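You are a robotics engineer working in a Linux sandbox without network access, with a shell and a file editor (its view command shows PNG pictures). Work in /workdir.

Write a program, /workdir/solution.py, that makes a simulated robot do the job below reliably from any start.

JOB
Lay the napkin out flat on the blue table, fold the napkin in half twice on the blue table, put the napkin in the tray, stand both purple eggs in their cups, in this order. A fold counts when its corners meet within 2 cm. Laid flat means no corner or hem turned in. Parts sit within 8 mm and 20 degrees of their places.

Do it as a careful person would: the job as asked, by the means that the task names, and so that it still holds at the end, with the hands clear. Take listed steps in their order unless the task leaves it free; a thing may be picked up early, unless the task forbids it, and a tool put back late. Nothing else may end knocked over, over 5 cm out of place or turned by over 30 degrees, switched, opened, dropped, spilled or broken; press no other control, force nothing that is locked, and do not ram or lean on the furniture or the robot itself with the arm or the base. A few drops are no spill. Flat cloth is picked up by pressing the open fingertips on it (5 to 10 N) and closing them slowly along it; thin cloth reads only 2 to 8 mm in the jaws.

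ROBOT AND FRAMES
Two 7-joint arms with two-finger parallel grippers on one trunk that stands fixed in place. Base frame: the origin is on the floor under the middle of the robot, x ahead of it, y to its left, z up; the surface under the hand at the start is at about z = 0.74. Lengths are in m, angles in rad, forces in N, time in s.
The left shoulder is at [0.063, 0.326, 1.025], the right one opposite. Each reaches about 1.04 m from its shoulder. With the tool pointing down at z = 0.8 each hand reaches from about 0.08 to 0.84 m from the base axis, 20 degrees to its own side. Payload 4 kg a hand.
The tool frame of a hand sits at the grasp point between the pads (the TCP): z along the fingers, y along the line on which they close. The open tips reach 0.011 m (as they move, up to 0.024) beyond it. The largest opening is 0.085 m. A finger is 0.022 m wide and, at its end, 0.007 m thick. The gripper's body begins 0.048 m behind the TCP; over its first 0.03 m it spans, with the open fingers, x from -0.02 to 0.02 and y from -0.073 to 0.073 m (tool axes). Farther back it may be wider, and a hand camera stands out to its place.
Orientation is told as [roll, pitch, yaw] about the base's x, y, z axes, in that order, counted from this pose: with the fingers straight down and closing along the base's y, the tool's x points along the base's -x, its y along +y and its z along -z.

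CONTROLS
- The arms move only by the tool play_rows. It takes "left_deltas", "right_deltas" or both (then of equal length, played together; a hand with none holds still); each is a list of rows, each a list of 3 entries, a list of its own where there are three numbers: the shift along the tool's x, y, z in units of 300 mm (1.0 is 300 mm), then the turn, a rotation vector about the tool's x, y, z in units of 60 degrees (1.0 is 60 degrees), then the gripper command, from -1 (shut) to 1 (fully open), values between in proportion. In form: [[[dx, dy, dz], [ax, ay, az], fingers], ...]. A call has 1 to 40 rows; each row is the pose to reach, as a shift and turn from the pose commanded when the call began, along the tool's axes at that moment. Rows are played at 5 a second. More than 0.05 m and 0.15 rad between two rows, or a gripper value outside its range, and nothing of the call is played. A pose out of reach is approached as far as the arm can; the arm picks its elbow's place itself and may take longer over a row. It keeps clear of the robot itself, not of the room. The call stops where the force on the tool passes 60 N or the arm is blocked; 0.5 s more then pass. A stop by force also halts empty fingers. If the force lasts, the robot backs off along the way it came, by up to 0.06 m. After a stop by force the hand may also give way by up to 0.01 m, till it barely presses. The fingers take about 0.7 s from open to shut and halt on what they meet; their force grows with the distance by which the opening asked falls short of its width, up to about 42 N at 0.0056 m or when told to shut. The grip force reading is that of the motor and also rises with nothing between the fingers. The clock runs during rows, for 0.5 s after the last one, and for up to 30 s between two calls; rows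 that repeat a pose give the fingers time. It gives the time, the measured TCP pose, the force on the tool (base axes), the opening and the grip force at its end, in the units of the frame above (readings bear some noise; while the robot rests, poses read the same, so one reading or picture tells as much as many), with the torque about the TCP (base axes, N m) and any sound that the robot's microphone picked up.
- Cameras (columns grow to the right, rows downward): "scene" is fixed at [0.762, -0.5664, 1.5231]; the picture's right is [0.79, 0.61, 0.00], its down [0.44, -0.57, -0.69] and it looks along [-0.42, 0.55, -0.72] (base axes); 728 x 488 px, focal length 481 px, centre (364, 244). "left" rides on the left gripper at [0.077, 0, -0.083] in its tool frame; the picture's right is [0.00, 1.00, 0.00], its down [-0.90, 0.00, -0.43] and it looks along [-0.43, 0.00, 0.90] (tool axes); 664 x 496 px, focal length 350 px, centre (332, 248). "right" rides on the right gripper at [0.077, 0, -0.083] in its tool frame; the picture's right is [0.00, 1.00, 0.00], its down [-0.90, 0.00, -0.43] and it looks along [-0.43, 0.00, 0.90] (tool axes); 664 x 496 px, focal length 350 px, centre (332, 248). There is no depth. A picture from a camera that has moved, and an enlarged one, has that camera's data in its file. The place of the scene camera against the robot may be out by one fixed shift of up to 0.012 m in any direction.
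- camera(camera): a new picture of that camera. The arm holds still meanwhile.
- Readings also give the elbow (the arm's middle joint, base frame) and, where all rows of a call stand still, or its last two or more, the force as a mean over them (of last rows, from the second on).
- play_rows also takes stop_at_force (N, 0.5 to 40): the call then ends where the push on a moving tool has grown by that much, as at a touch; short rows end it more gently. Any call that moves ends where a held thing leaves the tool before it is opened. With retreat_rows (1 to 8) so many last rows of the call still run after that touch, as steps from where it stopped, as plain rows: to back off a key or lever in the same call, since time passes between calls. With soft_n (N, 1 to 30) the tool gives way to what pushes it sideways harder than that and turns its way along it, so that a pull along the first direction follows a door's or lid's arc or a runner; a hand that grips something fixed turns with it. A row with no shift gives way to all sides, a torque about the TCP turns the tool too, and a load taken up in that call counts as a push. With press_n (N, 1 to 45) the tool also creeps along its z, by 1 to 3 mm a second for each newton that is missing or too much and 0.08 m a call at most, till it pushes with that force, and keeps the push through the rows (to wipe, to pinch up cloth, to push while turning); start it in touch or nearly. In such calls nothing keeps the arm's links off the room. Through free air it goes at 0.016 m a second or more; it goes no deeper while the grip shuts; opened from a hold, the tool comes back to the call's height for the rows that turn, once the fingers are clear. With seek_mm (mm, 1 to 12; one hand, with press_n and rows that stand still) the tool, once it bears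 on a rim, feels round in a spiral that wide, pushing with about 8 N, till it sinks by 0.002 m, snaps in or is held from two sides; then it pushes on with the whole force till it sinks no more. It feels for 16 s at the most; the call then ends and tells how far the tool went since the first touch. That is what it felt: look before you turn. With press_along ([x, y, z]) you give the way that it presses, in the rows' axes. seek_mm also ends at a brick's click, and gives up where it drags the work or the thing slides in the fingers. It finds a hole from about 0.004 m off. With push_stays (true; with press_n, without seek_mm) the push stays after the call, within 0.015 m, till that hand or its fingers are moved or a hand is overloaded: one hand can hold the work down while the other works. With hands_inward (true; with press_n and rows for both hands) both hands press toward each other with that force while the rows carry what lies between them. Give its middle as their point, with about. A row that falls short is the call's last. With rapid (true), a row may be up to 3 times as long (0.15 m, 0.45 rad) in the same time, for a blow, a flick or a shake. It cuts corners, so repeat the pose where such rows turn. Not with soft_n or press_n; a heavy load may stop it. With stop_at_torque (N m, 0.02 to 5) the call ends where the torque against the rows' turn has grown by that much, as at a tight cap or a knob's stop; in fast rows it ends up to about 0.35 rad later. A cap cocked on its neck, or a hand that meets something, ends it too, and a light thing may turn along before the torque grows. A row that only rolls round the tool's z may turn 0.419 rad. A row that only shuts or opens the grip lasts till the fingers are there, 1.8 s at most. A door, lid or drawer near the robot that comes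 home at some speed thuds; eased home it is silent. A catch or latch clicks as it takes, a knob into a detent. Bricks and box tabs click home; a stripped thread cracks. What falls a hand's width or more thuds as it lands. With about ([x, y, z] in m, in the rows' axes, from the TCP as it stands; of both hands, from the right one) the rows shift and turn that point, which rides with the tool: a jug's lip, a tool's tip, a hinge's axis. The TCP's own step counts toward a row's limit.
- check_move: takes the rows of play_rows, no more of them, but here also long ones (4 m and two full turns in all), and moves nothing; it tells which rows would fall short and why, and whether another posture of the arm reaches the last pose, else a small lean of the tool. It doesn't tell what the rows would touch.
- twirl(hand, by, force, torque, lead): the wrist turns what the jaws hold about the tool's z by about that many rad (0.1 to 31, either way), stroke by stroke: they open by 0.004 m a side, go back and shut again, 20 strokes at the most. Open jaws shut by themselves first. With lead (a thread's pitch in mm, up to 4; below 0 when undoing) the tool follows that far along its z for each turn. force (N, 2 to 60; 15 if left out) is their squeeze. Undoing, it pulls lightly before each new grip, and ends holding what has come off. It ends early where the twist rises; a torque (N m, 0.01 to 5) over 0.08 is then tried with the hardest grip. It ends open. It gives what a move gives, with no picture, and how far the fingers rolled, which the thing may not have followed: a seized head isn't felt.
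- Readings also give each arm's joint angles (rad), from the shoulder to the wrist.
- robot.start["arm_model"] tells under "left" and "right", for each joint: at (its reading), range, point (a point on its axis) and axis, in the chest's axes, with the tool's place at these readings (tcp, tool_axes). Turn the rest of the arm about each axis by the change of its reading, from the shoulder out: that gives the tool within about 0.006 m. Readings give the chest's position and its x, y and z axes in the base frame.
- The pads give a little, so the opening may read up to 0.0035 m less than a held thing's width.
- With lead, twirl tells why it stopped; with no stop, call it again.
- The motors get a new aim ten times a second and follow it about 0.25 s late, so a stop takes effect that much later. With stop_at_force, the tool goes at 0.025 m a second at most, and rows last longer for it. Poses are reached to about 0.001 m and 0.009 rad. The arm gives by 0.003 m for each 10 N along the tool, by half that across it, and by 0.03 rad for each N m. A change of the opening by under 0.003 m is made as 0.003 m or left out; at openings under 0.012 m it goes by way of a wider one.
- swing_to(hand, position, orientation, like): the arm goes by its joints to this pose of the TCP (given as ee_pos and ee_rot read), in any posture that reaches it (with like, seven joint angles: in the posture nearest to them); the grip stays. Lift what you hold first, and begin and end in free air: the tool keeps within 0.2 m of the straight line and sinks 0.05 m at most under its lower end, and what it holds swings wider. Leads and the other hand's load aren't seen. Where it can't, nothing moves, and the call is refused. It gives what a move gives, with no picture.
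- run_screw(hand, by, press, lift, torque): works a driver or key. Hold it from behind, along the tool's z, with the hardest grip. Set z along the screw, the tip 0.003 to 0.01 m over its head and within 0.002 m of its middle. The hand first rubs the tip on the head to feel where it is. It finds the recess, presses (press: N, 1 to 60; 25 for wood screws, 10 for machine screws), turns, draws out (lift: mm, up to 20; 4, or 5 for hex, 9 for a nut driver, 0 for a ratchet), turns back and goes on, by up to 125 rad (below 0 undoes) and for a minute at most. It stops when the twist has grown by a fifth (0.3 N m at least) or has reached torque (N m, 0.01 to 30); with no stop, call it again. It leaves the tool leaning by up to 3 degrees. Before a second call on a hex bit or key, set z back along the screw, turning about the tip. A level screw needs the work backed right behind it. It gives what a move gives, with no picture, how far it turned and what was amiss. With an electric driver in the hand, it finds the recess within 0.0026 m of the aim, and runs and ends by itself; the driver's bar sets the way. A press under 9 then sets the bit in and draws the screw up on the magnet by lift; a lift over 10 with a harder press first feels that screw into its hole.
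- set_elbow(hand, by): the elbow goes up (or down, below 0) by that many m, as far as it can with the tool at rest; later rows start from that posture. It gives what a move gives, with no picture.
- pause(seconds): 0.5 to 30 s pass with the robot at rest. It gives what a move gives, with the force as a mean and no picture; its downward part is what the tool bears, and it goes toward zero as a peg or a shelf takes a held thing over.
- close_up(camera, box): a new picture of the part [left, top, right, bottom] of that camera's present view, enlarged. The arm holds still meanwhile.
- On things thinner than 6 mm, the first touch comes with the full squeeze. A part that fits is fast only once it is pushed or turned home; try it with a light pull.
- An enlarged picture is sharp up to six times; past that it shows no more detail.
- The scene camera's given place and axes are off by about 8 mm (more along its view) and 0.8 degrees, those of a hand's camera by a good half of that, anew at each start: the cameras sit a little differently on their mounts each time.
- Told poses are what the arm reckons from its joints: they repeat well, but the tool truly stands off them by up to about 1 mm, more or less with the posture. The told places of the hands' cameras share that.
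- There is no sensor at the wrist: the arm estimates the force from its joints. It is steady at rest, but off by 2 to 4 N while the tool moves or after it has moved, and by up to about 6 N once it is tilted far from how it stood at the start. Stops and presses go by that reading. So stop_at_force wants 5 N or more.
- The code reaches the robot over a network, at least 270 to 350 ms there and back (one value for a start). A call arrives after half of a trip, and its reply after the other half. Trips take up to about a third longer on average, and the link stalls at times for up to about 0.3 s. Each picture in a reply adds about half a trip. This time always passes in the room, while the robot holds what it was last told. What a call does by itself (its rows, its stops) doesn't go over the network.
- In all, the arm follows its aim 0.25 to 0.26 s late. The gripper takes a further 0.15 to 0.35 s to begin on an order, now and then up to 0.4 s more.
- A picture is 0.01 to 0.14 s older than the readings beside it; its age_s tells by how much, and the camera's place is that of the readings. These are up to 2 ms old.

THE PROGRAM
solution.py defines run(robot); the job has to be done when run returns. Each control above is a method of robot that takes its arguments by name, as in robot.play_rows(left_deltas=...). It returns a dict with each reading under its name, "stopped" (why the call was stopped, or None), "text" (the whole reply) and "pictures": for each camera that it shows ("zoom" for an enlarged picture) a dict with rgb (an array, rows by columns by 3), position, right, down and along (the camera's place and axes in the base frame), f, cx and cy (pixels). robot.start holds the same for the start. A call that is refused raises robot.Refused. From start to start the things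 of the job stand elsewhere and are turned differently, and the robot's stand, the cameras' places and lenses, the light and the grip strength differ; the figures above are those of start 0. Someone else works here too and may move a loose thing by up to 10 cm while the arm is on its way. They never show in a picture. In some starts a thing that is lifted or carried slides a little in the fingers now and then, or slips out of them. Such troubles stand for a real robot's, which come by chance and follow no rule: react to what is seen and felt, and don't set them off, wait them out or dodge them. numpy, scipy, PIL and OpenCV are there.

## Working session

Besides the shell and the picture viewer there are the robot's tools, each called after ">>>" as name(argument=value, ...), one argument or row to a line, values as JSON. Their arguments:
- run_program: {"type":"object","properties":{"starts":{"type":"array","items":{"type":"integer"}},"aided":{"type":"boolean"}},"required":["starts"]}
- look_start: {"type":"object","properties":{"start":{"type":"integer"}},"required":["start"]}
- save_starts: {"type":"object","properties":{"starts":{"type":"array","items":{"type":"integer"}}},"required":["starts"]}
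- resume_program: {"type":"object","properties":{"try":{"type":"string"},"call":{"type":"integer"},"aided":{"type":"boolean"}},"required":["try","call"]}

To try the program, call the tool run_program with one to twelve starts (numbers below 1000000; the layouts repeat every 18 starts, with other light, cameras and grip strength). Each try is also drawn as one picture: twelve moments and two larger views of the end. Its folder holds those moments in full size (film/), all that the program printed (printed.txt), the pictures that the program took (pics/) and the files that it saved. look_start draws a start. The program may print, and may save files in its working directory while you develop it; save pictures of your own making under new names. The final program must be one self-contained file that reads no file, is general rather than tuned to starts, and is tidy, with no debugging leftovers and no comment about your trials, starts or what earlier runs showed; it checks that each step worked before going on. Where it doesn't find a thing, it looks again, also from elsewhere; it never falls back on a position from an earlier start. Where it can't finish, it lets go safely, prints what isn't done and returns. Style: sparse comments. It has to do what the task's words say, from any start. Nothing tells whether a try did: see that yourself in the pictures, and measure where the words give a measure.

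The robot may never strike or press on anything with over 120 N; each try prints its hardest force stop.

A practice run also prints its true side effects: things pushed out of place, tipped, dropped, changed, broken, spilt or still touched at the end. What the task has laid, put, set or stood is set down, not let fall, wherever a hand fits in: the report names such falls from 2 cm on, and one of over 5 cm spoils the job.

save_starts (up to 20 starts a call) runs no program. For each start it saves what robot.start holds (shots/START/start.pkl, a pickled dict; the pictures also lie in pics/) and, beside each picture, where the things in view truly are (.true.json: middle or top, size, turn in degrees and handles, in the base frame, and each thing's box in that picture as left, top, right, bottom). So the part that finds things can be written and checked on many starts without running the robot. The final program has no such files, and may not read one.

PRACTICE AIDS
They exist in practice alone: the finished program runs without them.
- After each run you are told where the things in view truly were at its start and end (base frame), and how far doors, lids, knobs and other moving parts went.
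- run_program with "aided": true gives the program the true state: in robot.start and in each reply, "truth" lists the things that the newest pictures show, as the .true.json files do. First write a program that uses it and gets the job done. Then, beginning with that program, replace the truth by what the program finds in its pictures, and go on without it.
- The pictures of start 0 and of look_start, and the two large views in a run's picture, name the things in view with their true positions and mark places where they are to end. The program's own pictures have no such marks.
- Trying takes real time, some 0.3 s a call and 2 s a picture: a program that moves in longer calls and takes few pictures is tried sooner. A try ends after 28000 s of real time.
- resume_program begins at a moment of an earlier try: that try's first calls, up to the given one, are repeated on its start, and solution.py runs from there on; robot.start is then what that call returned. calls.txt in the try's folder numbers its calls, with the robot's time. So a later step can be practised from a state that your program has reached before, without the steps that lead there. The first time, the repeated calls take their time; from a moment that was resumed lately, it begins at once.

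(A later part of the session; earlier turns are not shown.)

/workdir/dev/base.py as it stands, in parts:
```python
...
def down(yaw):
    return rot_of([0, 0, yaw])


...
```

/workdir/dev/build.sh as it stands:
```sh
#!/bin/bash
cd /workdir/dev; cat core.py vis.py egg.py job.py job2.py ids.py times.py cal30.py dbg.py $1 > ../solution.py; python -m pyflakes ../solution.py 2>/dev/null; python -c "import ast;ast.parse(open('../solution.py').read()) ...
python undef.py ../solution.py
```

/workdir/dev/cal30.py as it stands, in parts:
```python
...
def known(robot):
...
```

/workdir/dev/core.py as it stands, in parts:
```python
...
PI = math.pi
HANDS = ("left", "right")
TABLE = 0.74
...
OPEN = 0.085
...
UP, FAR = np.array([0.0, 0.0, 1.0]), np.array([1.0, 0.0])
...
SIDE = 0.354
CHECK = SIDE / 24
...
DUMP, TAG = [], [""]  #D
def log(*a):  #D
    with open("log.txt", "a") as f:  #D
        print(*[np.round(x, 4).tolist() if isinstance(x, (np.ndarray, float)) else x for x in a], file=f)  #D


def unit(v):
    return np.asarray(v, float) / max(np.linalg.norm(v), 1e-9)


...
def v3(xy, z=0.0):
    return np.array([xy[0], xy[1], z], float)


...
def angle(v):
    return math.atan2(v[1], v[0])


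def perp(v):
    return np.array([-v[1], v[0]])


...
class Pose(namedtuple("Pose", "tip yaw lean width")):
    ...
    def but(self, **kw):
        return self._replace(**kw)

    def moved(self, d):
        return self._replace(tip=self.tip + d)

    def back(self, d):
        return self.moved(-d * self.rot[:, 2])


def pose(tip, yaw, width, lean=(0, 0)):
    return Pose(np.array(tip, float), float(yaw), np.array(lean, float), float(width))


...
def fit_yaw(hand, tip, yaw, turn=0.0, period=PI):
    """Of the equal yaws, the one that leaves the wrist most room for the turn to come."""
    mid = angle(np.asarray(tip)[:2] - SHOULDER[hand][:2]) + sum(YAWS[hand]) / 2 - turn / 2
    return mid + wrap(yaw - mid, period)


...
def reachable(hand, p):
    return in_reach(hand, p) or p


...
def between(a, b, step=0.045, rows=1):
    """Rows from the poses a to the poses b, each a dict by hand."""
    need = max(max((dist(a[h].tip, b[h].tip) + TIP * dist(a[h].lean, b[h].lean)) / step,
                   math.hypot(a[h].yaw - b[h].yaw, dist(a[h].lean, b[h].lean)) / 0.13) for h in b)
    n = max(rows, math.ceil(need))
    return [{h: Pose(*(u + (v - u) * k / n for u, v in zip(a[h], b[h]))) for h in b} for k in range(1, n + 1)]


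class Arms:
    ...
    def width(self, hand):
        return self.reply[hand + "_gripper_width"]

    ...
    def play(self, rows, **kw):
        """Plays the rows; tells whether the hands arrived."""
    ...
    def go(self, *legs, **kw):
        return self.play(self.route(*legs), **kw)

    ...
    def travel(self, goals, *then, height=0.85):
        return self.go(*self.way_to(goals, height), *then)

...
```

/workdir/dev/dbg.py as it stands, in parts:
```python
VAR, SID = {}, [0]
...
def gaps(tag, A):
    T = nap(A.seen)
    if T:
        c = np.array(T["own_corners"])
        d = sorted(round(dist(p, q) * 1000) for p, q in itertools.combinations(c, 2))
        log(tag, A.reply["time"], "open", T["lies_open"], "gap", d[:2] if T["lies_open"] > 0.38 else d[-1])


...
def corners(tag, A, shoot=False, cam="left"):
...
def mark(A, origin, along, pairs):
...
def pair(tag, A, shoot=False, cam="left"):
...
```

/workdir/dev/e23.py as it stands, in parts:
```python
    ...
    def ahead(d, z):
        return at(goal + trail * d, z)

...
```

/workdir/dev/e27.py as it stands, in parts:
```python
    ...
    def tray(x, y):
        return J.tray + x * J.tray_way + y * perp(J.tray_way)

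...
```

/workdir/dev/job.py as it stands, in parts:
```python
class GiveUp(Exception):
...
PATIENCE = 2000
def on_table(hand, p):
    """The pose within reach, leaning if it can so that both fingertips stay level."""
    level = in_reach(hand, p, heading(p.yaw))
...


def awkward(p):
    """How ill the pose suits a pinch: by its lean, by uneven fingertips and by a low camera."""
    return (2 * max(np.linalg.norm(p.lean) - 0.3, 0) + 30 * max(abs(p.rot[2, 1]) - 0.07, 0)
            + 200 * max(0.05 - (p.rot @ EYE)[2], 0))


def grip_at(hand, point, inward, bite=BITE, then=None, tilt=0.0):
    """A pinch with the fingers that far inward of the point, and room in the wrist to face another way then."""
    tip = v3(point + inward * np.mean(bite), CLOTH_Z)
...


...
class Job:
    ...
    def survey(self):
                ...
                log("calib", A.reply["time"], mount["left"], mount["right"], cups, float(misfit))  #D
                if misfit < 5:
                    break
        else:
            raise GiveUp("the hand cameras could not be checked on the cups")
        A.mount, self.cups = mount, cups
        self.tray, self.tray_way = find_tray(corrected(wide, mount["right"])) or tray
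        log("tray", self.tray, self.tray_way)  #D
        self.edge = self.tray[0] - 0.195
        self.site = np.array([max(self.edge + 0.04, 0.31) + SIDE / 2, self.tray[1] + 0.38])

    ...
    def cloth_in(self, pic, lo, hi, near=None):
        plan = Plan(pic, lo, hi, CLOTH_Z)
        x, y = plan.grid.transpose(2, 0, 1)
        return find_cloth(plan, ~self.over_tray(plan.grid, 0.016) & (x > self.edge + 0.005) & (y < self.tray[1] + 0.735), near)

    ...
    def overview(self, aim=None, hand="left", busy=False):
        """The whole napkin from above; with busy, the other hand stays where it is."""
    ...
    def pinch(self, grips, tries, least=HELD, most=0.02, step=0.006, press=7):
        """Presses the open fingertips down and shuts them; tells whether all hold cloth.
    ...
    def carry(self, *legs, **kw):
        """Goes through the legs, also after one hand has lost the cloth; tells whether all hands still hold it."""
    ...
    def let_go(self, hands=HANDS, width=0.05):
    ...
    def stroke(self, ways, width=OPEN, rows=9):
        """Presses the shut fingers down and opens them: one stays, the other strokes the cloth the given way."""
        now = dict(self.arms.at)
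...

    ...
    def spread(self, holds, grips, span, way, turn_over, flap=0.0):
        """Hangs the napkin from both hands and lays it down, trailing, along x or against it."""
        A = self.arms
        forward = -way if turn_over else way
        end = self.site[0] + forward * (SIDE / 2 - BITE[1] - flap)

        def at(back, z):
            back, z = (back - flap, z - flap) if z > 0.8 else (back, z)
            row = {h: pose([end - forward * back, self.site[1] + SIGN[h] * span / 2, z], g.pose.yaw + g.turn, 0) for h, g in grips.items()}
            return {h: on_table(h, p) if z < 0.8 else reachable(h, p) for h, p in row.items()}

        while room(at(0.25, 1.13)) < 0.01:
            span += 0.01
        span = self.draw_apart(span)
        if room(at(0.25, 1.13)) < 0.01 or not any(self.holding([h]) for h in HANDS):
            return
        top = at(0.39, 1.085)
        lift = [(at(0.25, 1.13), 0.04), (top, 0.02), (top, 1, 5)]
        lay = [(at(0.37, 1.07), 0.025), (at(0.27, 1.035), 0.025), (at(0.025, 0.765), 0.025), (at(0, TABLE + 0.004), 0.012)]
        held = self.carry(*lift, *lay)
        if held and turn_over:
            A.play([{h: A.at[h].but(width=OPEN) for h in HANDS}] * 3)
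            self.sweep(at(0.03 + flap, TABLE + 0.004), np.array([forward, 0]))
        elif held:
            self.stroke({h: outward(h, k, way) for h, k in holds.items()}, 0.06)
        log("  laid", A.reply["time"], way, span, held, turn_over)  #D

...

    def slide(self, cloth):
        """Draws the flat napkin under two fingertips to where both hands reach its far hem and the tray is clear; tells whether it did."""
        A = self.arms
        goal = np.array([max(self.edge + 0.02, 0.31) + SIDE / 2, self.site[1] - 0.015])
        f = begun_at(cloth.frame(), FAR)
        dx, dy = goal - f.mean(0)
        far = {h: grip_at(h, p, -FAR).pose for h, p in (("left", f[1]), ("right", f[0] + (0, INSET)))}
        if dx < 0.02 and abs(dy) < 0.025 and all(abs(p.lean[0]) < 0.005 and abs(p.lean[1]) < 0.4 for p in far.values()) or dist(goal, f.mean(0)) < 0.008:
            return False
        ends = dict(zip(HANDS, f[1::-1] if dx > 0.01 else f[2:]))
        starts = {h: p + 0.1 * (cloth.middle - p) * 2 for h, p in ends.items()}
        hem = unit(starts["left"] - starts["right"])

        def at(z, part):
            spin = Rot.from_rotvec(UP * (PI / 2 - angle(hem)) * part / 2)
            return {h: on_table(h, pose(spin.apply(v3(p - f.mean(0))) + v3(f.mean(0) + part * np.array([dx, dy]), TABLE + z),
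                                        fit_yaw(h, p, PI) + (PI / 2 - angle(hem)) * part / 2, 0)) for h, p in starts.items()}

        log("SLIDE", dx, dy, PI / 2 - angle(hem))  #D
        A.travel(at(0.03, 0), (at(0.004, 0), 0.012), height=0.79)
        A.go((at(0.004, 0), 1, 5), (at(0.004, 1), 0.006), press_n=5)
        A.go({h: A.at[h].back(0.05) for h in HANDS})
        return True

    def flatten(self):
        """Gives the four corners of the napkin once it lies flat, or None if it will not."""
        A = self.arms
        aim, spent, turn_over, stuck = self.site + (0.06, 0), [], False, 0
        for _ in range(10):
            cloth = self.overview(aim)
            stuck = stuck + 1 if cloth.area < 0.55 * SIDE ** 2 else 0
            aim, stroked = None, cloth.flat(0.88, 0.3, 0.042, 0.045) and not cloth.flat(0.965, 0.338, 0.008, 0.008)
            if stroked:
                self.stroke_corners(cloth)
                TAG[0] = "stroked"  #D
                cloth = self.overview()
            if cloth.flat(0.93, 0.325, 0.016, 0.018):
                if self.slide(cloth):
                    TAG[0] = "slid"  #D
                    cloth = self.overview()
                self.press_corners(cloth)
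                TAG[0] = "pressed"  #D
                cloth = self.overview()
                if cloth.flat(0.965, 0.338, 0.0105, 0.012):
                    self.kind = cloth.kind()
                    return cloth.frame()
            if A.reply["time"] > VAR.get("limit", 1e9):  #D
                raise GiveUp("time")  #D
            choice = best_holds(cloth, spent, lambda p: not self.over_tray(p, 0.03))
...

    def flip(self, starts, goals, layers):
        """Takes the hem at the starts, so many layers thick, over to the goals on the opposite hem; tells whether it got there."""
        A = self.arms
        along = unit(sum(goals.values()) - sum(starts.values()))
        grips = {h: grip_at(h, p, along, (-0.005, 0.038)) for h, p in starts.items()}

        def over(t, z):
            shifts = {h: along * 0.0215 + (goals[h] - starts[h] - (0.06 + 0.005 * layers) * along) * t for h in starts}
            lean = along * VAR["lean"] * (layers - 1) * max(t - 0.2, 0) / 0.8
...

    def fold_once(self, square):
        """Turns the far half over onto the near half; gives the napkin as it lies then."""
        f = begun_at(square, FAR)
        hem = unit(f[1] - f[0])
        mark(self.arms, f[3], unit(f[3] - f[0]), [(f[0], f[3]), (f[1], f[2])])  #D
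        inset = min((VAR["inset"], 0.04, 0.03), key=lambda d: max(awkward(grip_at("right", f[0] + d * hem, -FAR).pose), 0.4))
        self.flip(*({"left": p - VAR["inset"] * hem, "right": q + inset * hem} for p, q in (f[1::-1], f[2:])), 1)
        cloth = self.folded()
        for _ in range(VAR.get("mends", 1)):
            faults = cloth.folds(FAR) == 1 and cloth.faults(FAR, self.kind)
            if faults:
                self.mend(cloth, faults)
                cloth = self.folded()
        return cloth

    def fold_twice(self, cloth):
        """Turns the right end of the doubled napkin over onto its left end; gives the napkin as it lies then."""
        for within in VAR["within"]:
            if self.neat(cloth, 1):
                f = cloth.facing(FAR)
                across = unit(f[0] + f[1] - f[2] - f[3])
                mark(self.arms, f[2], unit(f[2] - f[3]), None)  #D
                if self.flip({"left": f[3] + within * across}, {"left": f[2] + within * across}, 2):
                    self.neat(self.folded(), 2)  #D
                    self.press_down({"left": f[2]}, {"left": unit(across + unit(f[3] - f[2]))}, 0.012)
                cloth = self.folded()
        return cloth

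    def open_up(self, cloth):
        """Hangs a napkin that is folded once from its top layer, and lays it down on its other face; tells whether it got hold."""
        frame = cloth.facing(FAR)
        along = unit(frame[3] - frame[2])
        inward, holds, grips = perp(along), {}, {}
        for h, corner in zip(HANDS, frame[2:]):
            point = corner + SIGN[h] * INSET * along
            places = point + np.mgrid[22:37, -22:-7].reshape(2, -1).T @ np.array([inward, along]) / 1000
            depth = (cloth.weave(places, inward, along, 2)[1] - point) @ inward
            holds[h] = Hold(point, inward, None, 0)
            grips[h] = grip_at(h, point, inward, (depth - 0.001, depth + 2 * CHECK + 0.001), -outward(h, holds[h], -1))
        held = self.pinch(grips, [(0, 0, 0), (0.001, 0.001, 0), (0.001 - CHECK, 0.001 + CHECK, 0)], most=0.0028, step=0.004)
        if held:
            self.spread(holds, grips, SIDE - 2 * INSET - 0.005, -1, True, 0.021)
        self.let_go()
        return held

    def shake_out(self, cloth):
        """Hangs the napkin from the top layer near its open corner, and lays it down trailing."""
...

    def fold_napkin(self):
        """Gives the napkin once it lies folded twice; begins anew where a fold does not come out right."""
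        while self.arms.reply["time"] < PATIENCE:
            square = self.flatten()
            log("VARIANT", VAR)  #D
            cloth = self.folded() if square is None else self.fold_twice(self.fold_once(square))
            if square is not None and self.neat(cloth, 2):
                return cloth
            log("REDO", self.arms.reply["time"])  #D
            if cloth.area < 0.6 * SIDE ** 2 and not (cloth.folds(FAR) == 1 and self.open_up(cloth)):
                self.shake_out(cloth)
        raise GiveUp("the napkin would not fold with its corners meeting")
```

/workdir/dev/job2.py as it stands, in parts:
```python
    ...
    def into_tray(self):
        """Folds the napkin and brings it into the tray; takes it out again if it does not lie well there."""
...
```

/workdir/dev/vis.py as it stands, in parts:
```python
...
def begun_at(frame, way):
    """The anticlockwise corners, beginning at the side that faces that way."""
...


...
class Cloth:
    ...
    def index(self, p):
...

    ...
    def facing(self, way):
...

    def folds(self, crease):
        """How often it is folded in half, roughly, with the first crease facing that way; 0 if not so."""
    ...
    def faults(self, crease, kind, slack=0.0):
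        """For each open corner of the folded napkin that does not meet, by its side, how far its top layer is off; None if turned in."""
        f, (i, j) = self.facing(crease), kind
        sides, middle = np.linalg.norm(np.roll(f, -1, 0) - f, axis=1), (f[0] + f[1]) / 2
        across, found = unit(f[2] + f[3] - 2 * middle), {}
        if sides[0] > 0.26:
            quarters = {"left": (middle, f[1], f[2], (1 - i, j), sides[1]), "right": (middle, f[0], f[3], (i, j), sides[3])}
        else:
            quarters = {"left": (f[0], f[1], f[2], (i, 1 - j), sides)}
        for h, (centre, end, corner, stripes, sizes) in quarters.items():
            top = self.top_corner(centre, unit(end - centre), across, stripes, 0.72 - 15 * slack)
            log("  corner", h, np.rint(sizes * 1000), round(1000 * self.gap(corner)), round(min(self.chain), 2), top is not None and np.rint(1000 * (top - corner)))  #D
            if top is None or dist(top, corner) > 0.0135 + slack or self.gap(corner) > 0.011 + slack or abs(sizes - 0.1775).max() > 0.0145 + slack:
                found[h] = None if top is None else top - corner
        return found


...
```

View /workdir/w/m.png

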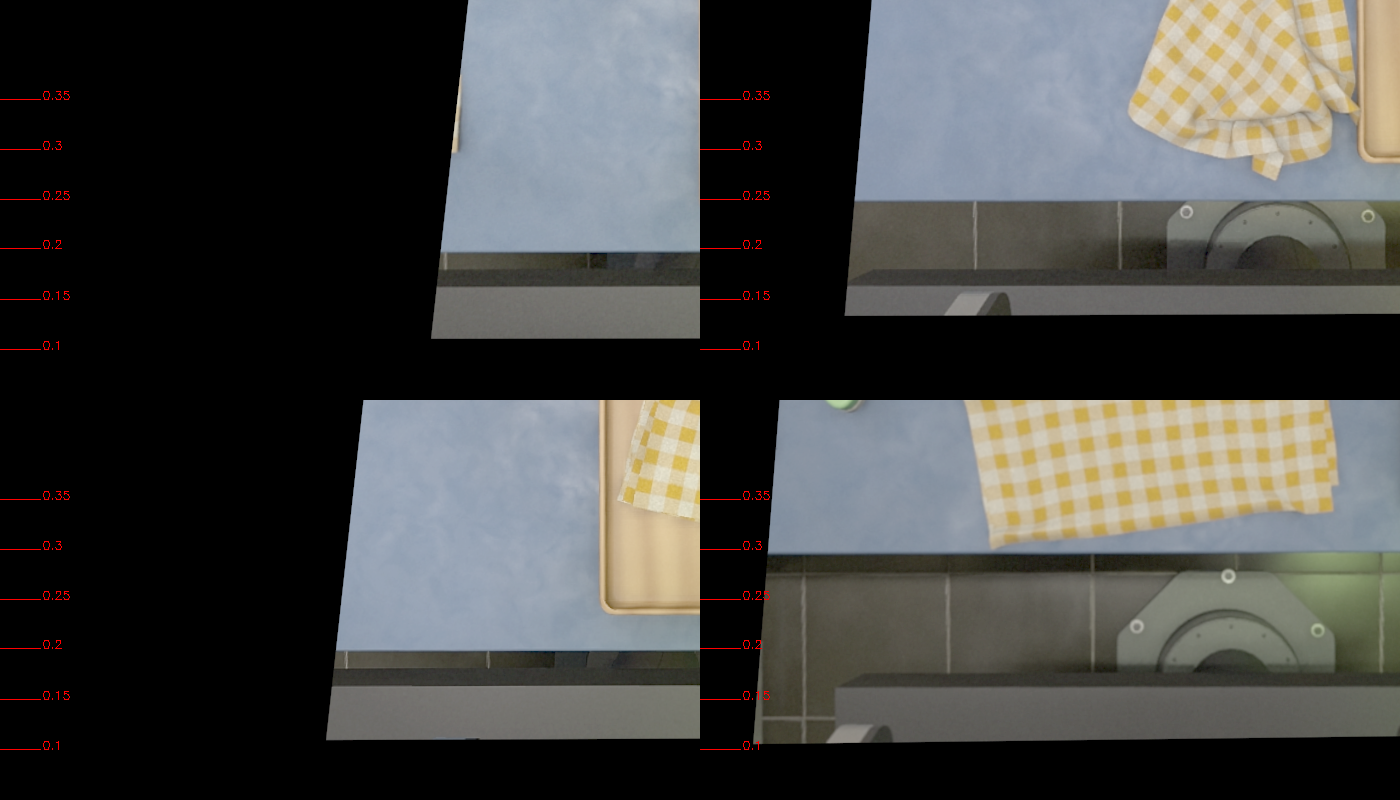

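```bash
cd /workdir/dev; cp job.py job_v76.py; python - <<'E'
s=open('job.py').read()
a=s.index("    def flip(self"); b=s.index("    def open_up(")
new='''    def fold_once(self, square):
        """Lifts the napkin by its middle line, so that it hangs doubled, and draws it back on over the table's edge, hems trailing."""
        A = self.arms
        f, grips, half = begun_at(square, FAR), {}, 2 * CHECK + 0.001
        mark(self.arms, f[3], unit(f[3] - f[0]), [(f[0], f[3]), (f[1], f[2])])  #D
        for h, p, q in (("left", f[1], f[2]), ("right", f[3], f[0])):
            grips[h] = grip_at(h, (p + q) / 2 + 0.018 * perp(unit(q - p)) + 0.0015 * FAR, unit(q - p), (-half, half))
        if not self.pinch(grips, [(w, w, 0) for w in (0, 0.001, 0.002)], most=0.0055, step=0.004, press=9):
            return self.let_go()
        held = dict(A.at)
        start, turn = np.mean([p.tip[:2] for p in held.values()], 0), PI / 2 - angle(held["left"].tip - held["right"].tip)

        def at(x, z, part=1.0):
            middle, spin = start + part * ((x, self.site[1]) - start), Rot.from_rotvec(UP * turn * part)
            return {h: ahead(h, pose(spin.apply(p.tip - v3(start, TABLE)) * (0.993, 0.993, 1) + v3(middle, TABLE + z), p.yaw + turn * part, 0))
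                    for h, p in held.items()}

        beyond, goal = self.edge - 0.035, self.site[0] - 2 * CHECK
        if self.carry((at(0, 0.03, 0), 0.01)) and self.carry((at(0, 0.185, 0), 0.025), (at(beyond, 0.185, 0.5), 0.025), (at(beyond, 0.185), 0.02), (at(beyond, 0.175), 1, 4)):
            pair("hung", A, True)  #D
            log("  hung", A.at["left"].tip, A.reply["left_joint angles"], A.reply["right_joint angles"])  #D
            path = [(beyond, 0.14), (beyond + 0.012, 0.11), (self.edge + 0.04, 0.1), (self.edge + 0.11, 0.075), (goal - 0.025, 0.035), (goal, 0.01)]
            if self.carry(*[(at(x, z), 0.015) for x, z in path]):
                pair("landed", A, True)  #D
                now = {h: A.at[h].but(width=0.03) for h in HANDS}
                A.play([now] * 4 + between(now, {h: p.moved(v3(0.04 * FAR)) for h, p in now.items()}, 0.015))
        self.let_go()

    def press_down(self, corners, inward, z):
        """Slides the shut fingers out over the corners, just above them, and presses them down."""
        A = self.arms

        def at(within, up):
            return {h: on_table(h, pose(v3(p + inward[h] * within, TABLE + z + up), fit_yaw(h, p, angle(inward[h]) + PI / 2), 0)) for h, p in corners.items()}

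        A.travel(at(0.08, 0.035), (at(0.07, 0.003), 0.012), (at(0.02, 0), 0.008), height=0.79)
        A.play([{h: A.at[h] for h in corners}] * 5, press_n=6)
        A.go({h: A.at[h].back(0.05) for h in corners})

    def folded(self):
        TAG[0] = "folded"  #D
        cloth = self.overview()
        pair("look", self.arms)  #D
        gaps("FOLD", self.arms)  #D
        return cloth

    def neat(self, cloth, folds):
        return cloth.folds(FAR) == folds and (not cloth.faults(FAR, self.kind) or VAR.get("accept"))

    def fold_twice(self, cloth, within):
        """Turns the right end of the doubled napkin over onto its left end, held that far within the open side."""
        A = self.arms
        f = cloth.facing(FAR)
        along, across = unit(f[2] - f[3]), unit(f[0] + f[1] - f[2] - f[3])
        mark(self.arms, f[2], along, None)  #D
        grip = grip_at("left", f[3] + within * across, along, (-0.005, 0.038))

        def over(t, z):
            shift = along * 0.0215 + (f[2] - f[3] - VAR["short"] * along) * t
            return {"left": reachable("left", grip.pose.moved(v3(shift, z - 0.001)).but(width=0))}

        # Tilted so that the outer finger rests on the table and the inner one on the cloth.
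        tilted = {"left": grip._replace(pose=grip.pose.but(lean=grip.pose.lean - 0.03 * along))}
        if not (self.pinch(tilted, [(0, 0, 1)], press=10) and self.carry((over(0.08, 0.04), 0.025), (over(0.2, 0.08), 0.025), (over(0.2, 0.08), 1, 2))
                and A.width("left") > 0.0022):
            log("  missed", A.width("left"))  #D
            A.go((over(0, 0.004), 0.015))
            self.stroke({"left": -along}, 0.06)
            return self.let_go(["left"])
        pair("lifted", A, True)  #D
        arc = [(over(t, z), 0.025) for t, z in ((0.3, 0.095), (0.5, 0.11), (0.75, 0.085), (0.9, 0.045))]
        self.carry(*arc, (over(1, 0.01), 0.015))
        pair("carried", A, True)  #D
        self.let_go(["left"], OPEN)
        self.neat(self.folded(), 2)  #D
        self.press_down({"left": f[2]}, {"left": unit(across - VAR["aim"] * along)}, 0.012)

'''
s=s[:a]+new+s[b:]
a=s.index("    def fold_napkin(")
s=s[:a]+'''    def fold_napkin(self):
        """Gives the napkin once it lies folded twice; begins anew where a fold does not come out right."""
        while self.arms.reply["time"] < PATIENCE:
            square = self.flatten()
            log("VARIANT", VAR)  #D
            if square is not None:
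                self.fold_once(square)
            cloth = self.folded()
            for within in (0.05, 0.06, 0.04):
                if square is not None and self.neat(cloth, 1):
                    self.fold_twice(cloth, within)
                    cloth = self.folded()
            if square is not None and self.neat(cloth, 2):
                return cloth
            log("REDO", self.arms.reply["time"])  #D
            if cloth.area < 0.6 * SIDE ** 2 and not (cloth.folds(FAR) == 1 and self.open_up(cloth)):
                self.shake_out(cloth)
        raise GiveUp("the napkin would not fold with its corners meeting")
'''
s=s.replace('''def awkward(p):''','''def ahead(hand, p):
    """The pose within reach, leaning away from the robot where the hand comes close to it."""
    return reachable(hand, p.but(lean=p.lean + FAR * np.clip(3 * (0.33 - p.tip[0]), 0, 0.55)))


def awkward(p):''')
s=s.replace("self.edge = self.tray[0] - 0.195","self.edge = self.tray[0] - 0.205").replace("max(self.edge + 0.04, 0.31)","max(self.edge + 0.05, 0.31)")
s=s.replace("(x > self.edge + 0.005)","(x > self.edge + 0.008)")
s=s.replace('''            return {h: on_table(h, p) if z < 0.8 else reachable(h, p) for h, p in row.items()}
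''','''            return {h: on_table(h, p) if z < 0.8 else ahead(h, p) for h, p in row.items()}
''')
s=s.replace('''        held = self.carry(*lift, *lay)
''','''        if forward > 0 and self.edge > 0.22 and VAR.get("edge"):
            rim = end - self.edge + flap
            lift = [(at(0.25, 1.13), 0.04), (at(rim + 0.035, 1.13), 0.025), (at(rim + 0.035, 1.085), 1, 4)]
            lay = [(at(rim + 0.035, 1.01), 0.025), (at(rim - 0.06, 1.0), 0.025), (at(rim - 0.2, 0.93), 0.025), *lay[2:]]
        held = self.carry(*lift, *lay)
''')
a=s.index("    def slide(self"); b=s.index("    def flatten(")
s=s[:a]+s[b:]
s=s.replace('''                if self.slide(cloth):
                    TAG[0] = "slid"  #D
                    cloth = self.overview()
''','')
open('job.py','w').write(s)
v=open('vis.py').read()
v=v.replace('(1 - i, j), sides[1]), "right": (middle, f[0], f[3], (i, j)','(1 - i, 1 - j), sides[1]), "right": (middle, f[0], f[3], (i, 1 - j)').replace("(f[0], f[1], f[2], (i, 1 - j), sides)","(f[0], f[1], f[2], (i, j), sides)")
open('vis.py','w').write(v)
E
grep -n "edge" times.py ids.py dbg.py | cut -c1-170; sed -i 's/- 0\.195/- 0.205/; s/edge + 0\.04,/edge + 0.05,/' times.py ids.py dbg.py; grep -n "slide" job_v68.py | head -3
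cat > m10.py <<'E'


def main(robot):
    J, A, sid = known(robot)
    VAR.update(limit=330, accept=1, edge=1, short=0.07, aim=(1, 2)[sid % 2])
    J.shake_out = J.open_up = lambda cloth: 1 / 0
    try:
        J.into_tray()
    except ZeroDivisionError:
        pass
E
./build.sh m10.py; python mk.py 2 "
VAR.update(edge=1)
c=J.site; s=np.array([c+SIDE/2*np.array(d) for d in ((1,-1),(1,1),(-1,1),(-1,-1))])
J.fold_once(s)" | cut -c1-200
```

```text
ids.py:12:    J.tray, J.tray_way, J.edge = np.array(TRAYS[sid]), np.array([1.0, 0]), TRAYS[sid][0] - 0.195
ids.py:13:    J.site = np.array([max(J.edge + 0.04, 0.31) + SIDE / 2, J.tray[1] + 0.38])
dbg.py:82:    A.mount, J.edge = {"left": l, "right": r}, J.tray[0] - 0.195
dbg.py:83:    J.site = np.array([max(J.edge + 0.04, 0.31) + SIDE / 2, J.tray[1] + 0.38])
undefined: {}
3.9 15 [0.488, 0.309, 0.77, 0.0, 0.0, 1.571, 0.061] [0.488, -0.009, 0.77, 0.0, 0.0, -1.571, 0.061]
9.0 21 [0.488, 0.309, 0.77, 0.0, 0.0, 1.571, 0.003] [0.488, -0.009, 0.77, 0.0, 0.0, -1.571, 0.003] press_n
10.7 4 [0.488, 0.308, 0.8, 0.0, 0.0, 1.571, 0.003] [0.488, -0.008, 0.8, 0.0, 0.0, -1.571, 0.003]
17.0 27 [0.174, 0.308, 0.942, 0.504, 0.0, 1.571, 0.003] [0.174, -0.008, 0.942, -0.504, 0.0, -1.571, 0.003]
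23.7 29 [0.457, 0.308, 0.78, 0.0, 0.0, 1.571, 0.003] [0.457, -0.008, 0.78, 0.0, 0.0, -1.571, 0.003]
26.0 7 [0.497, 0.308, 0.78, 0.0, 0.0, 1.571, 0.03] [0.497, -0.008, 0.78, 0.0, 0.0, -1.571, 0.03]
28.1 6 [0.497, 0.308, 0.84, 0.0, 0.0, 1.571, 0.05] [0.497, -0.008, 0.84, 0.0, 0.0, -1.571, 0.05]
```

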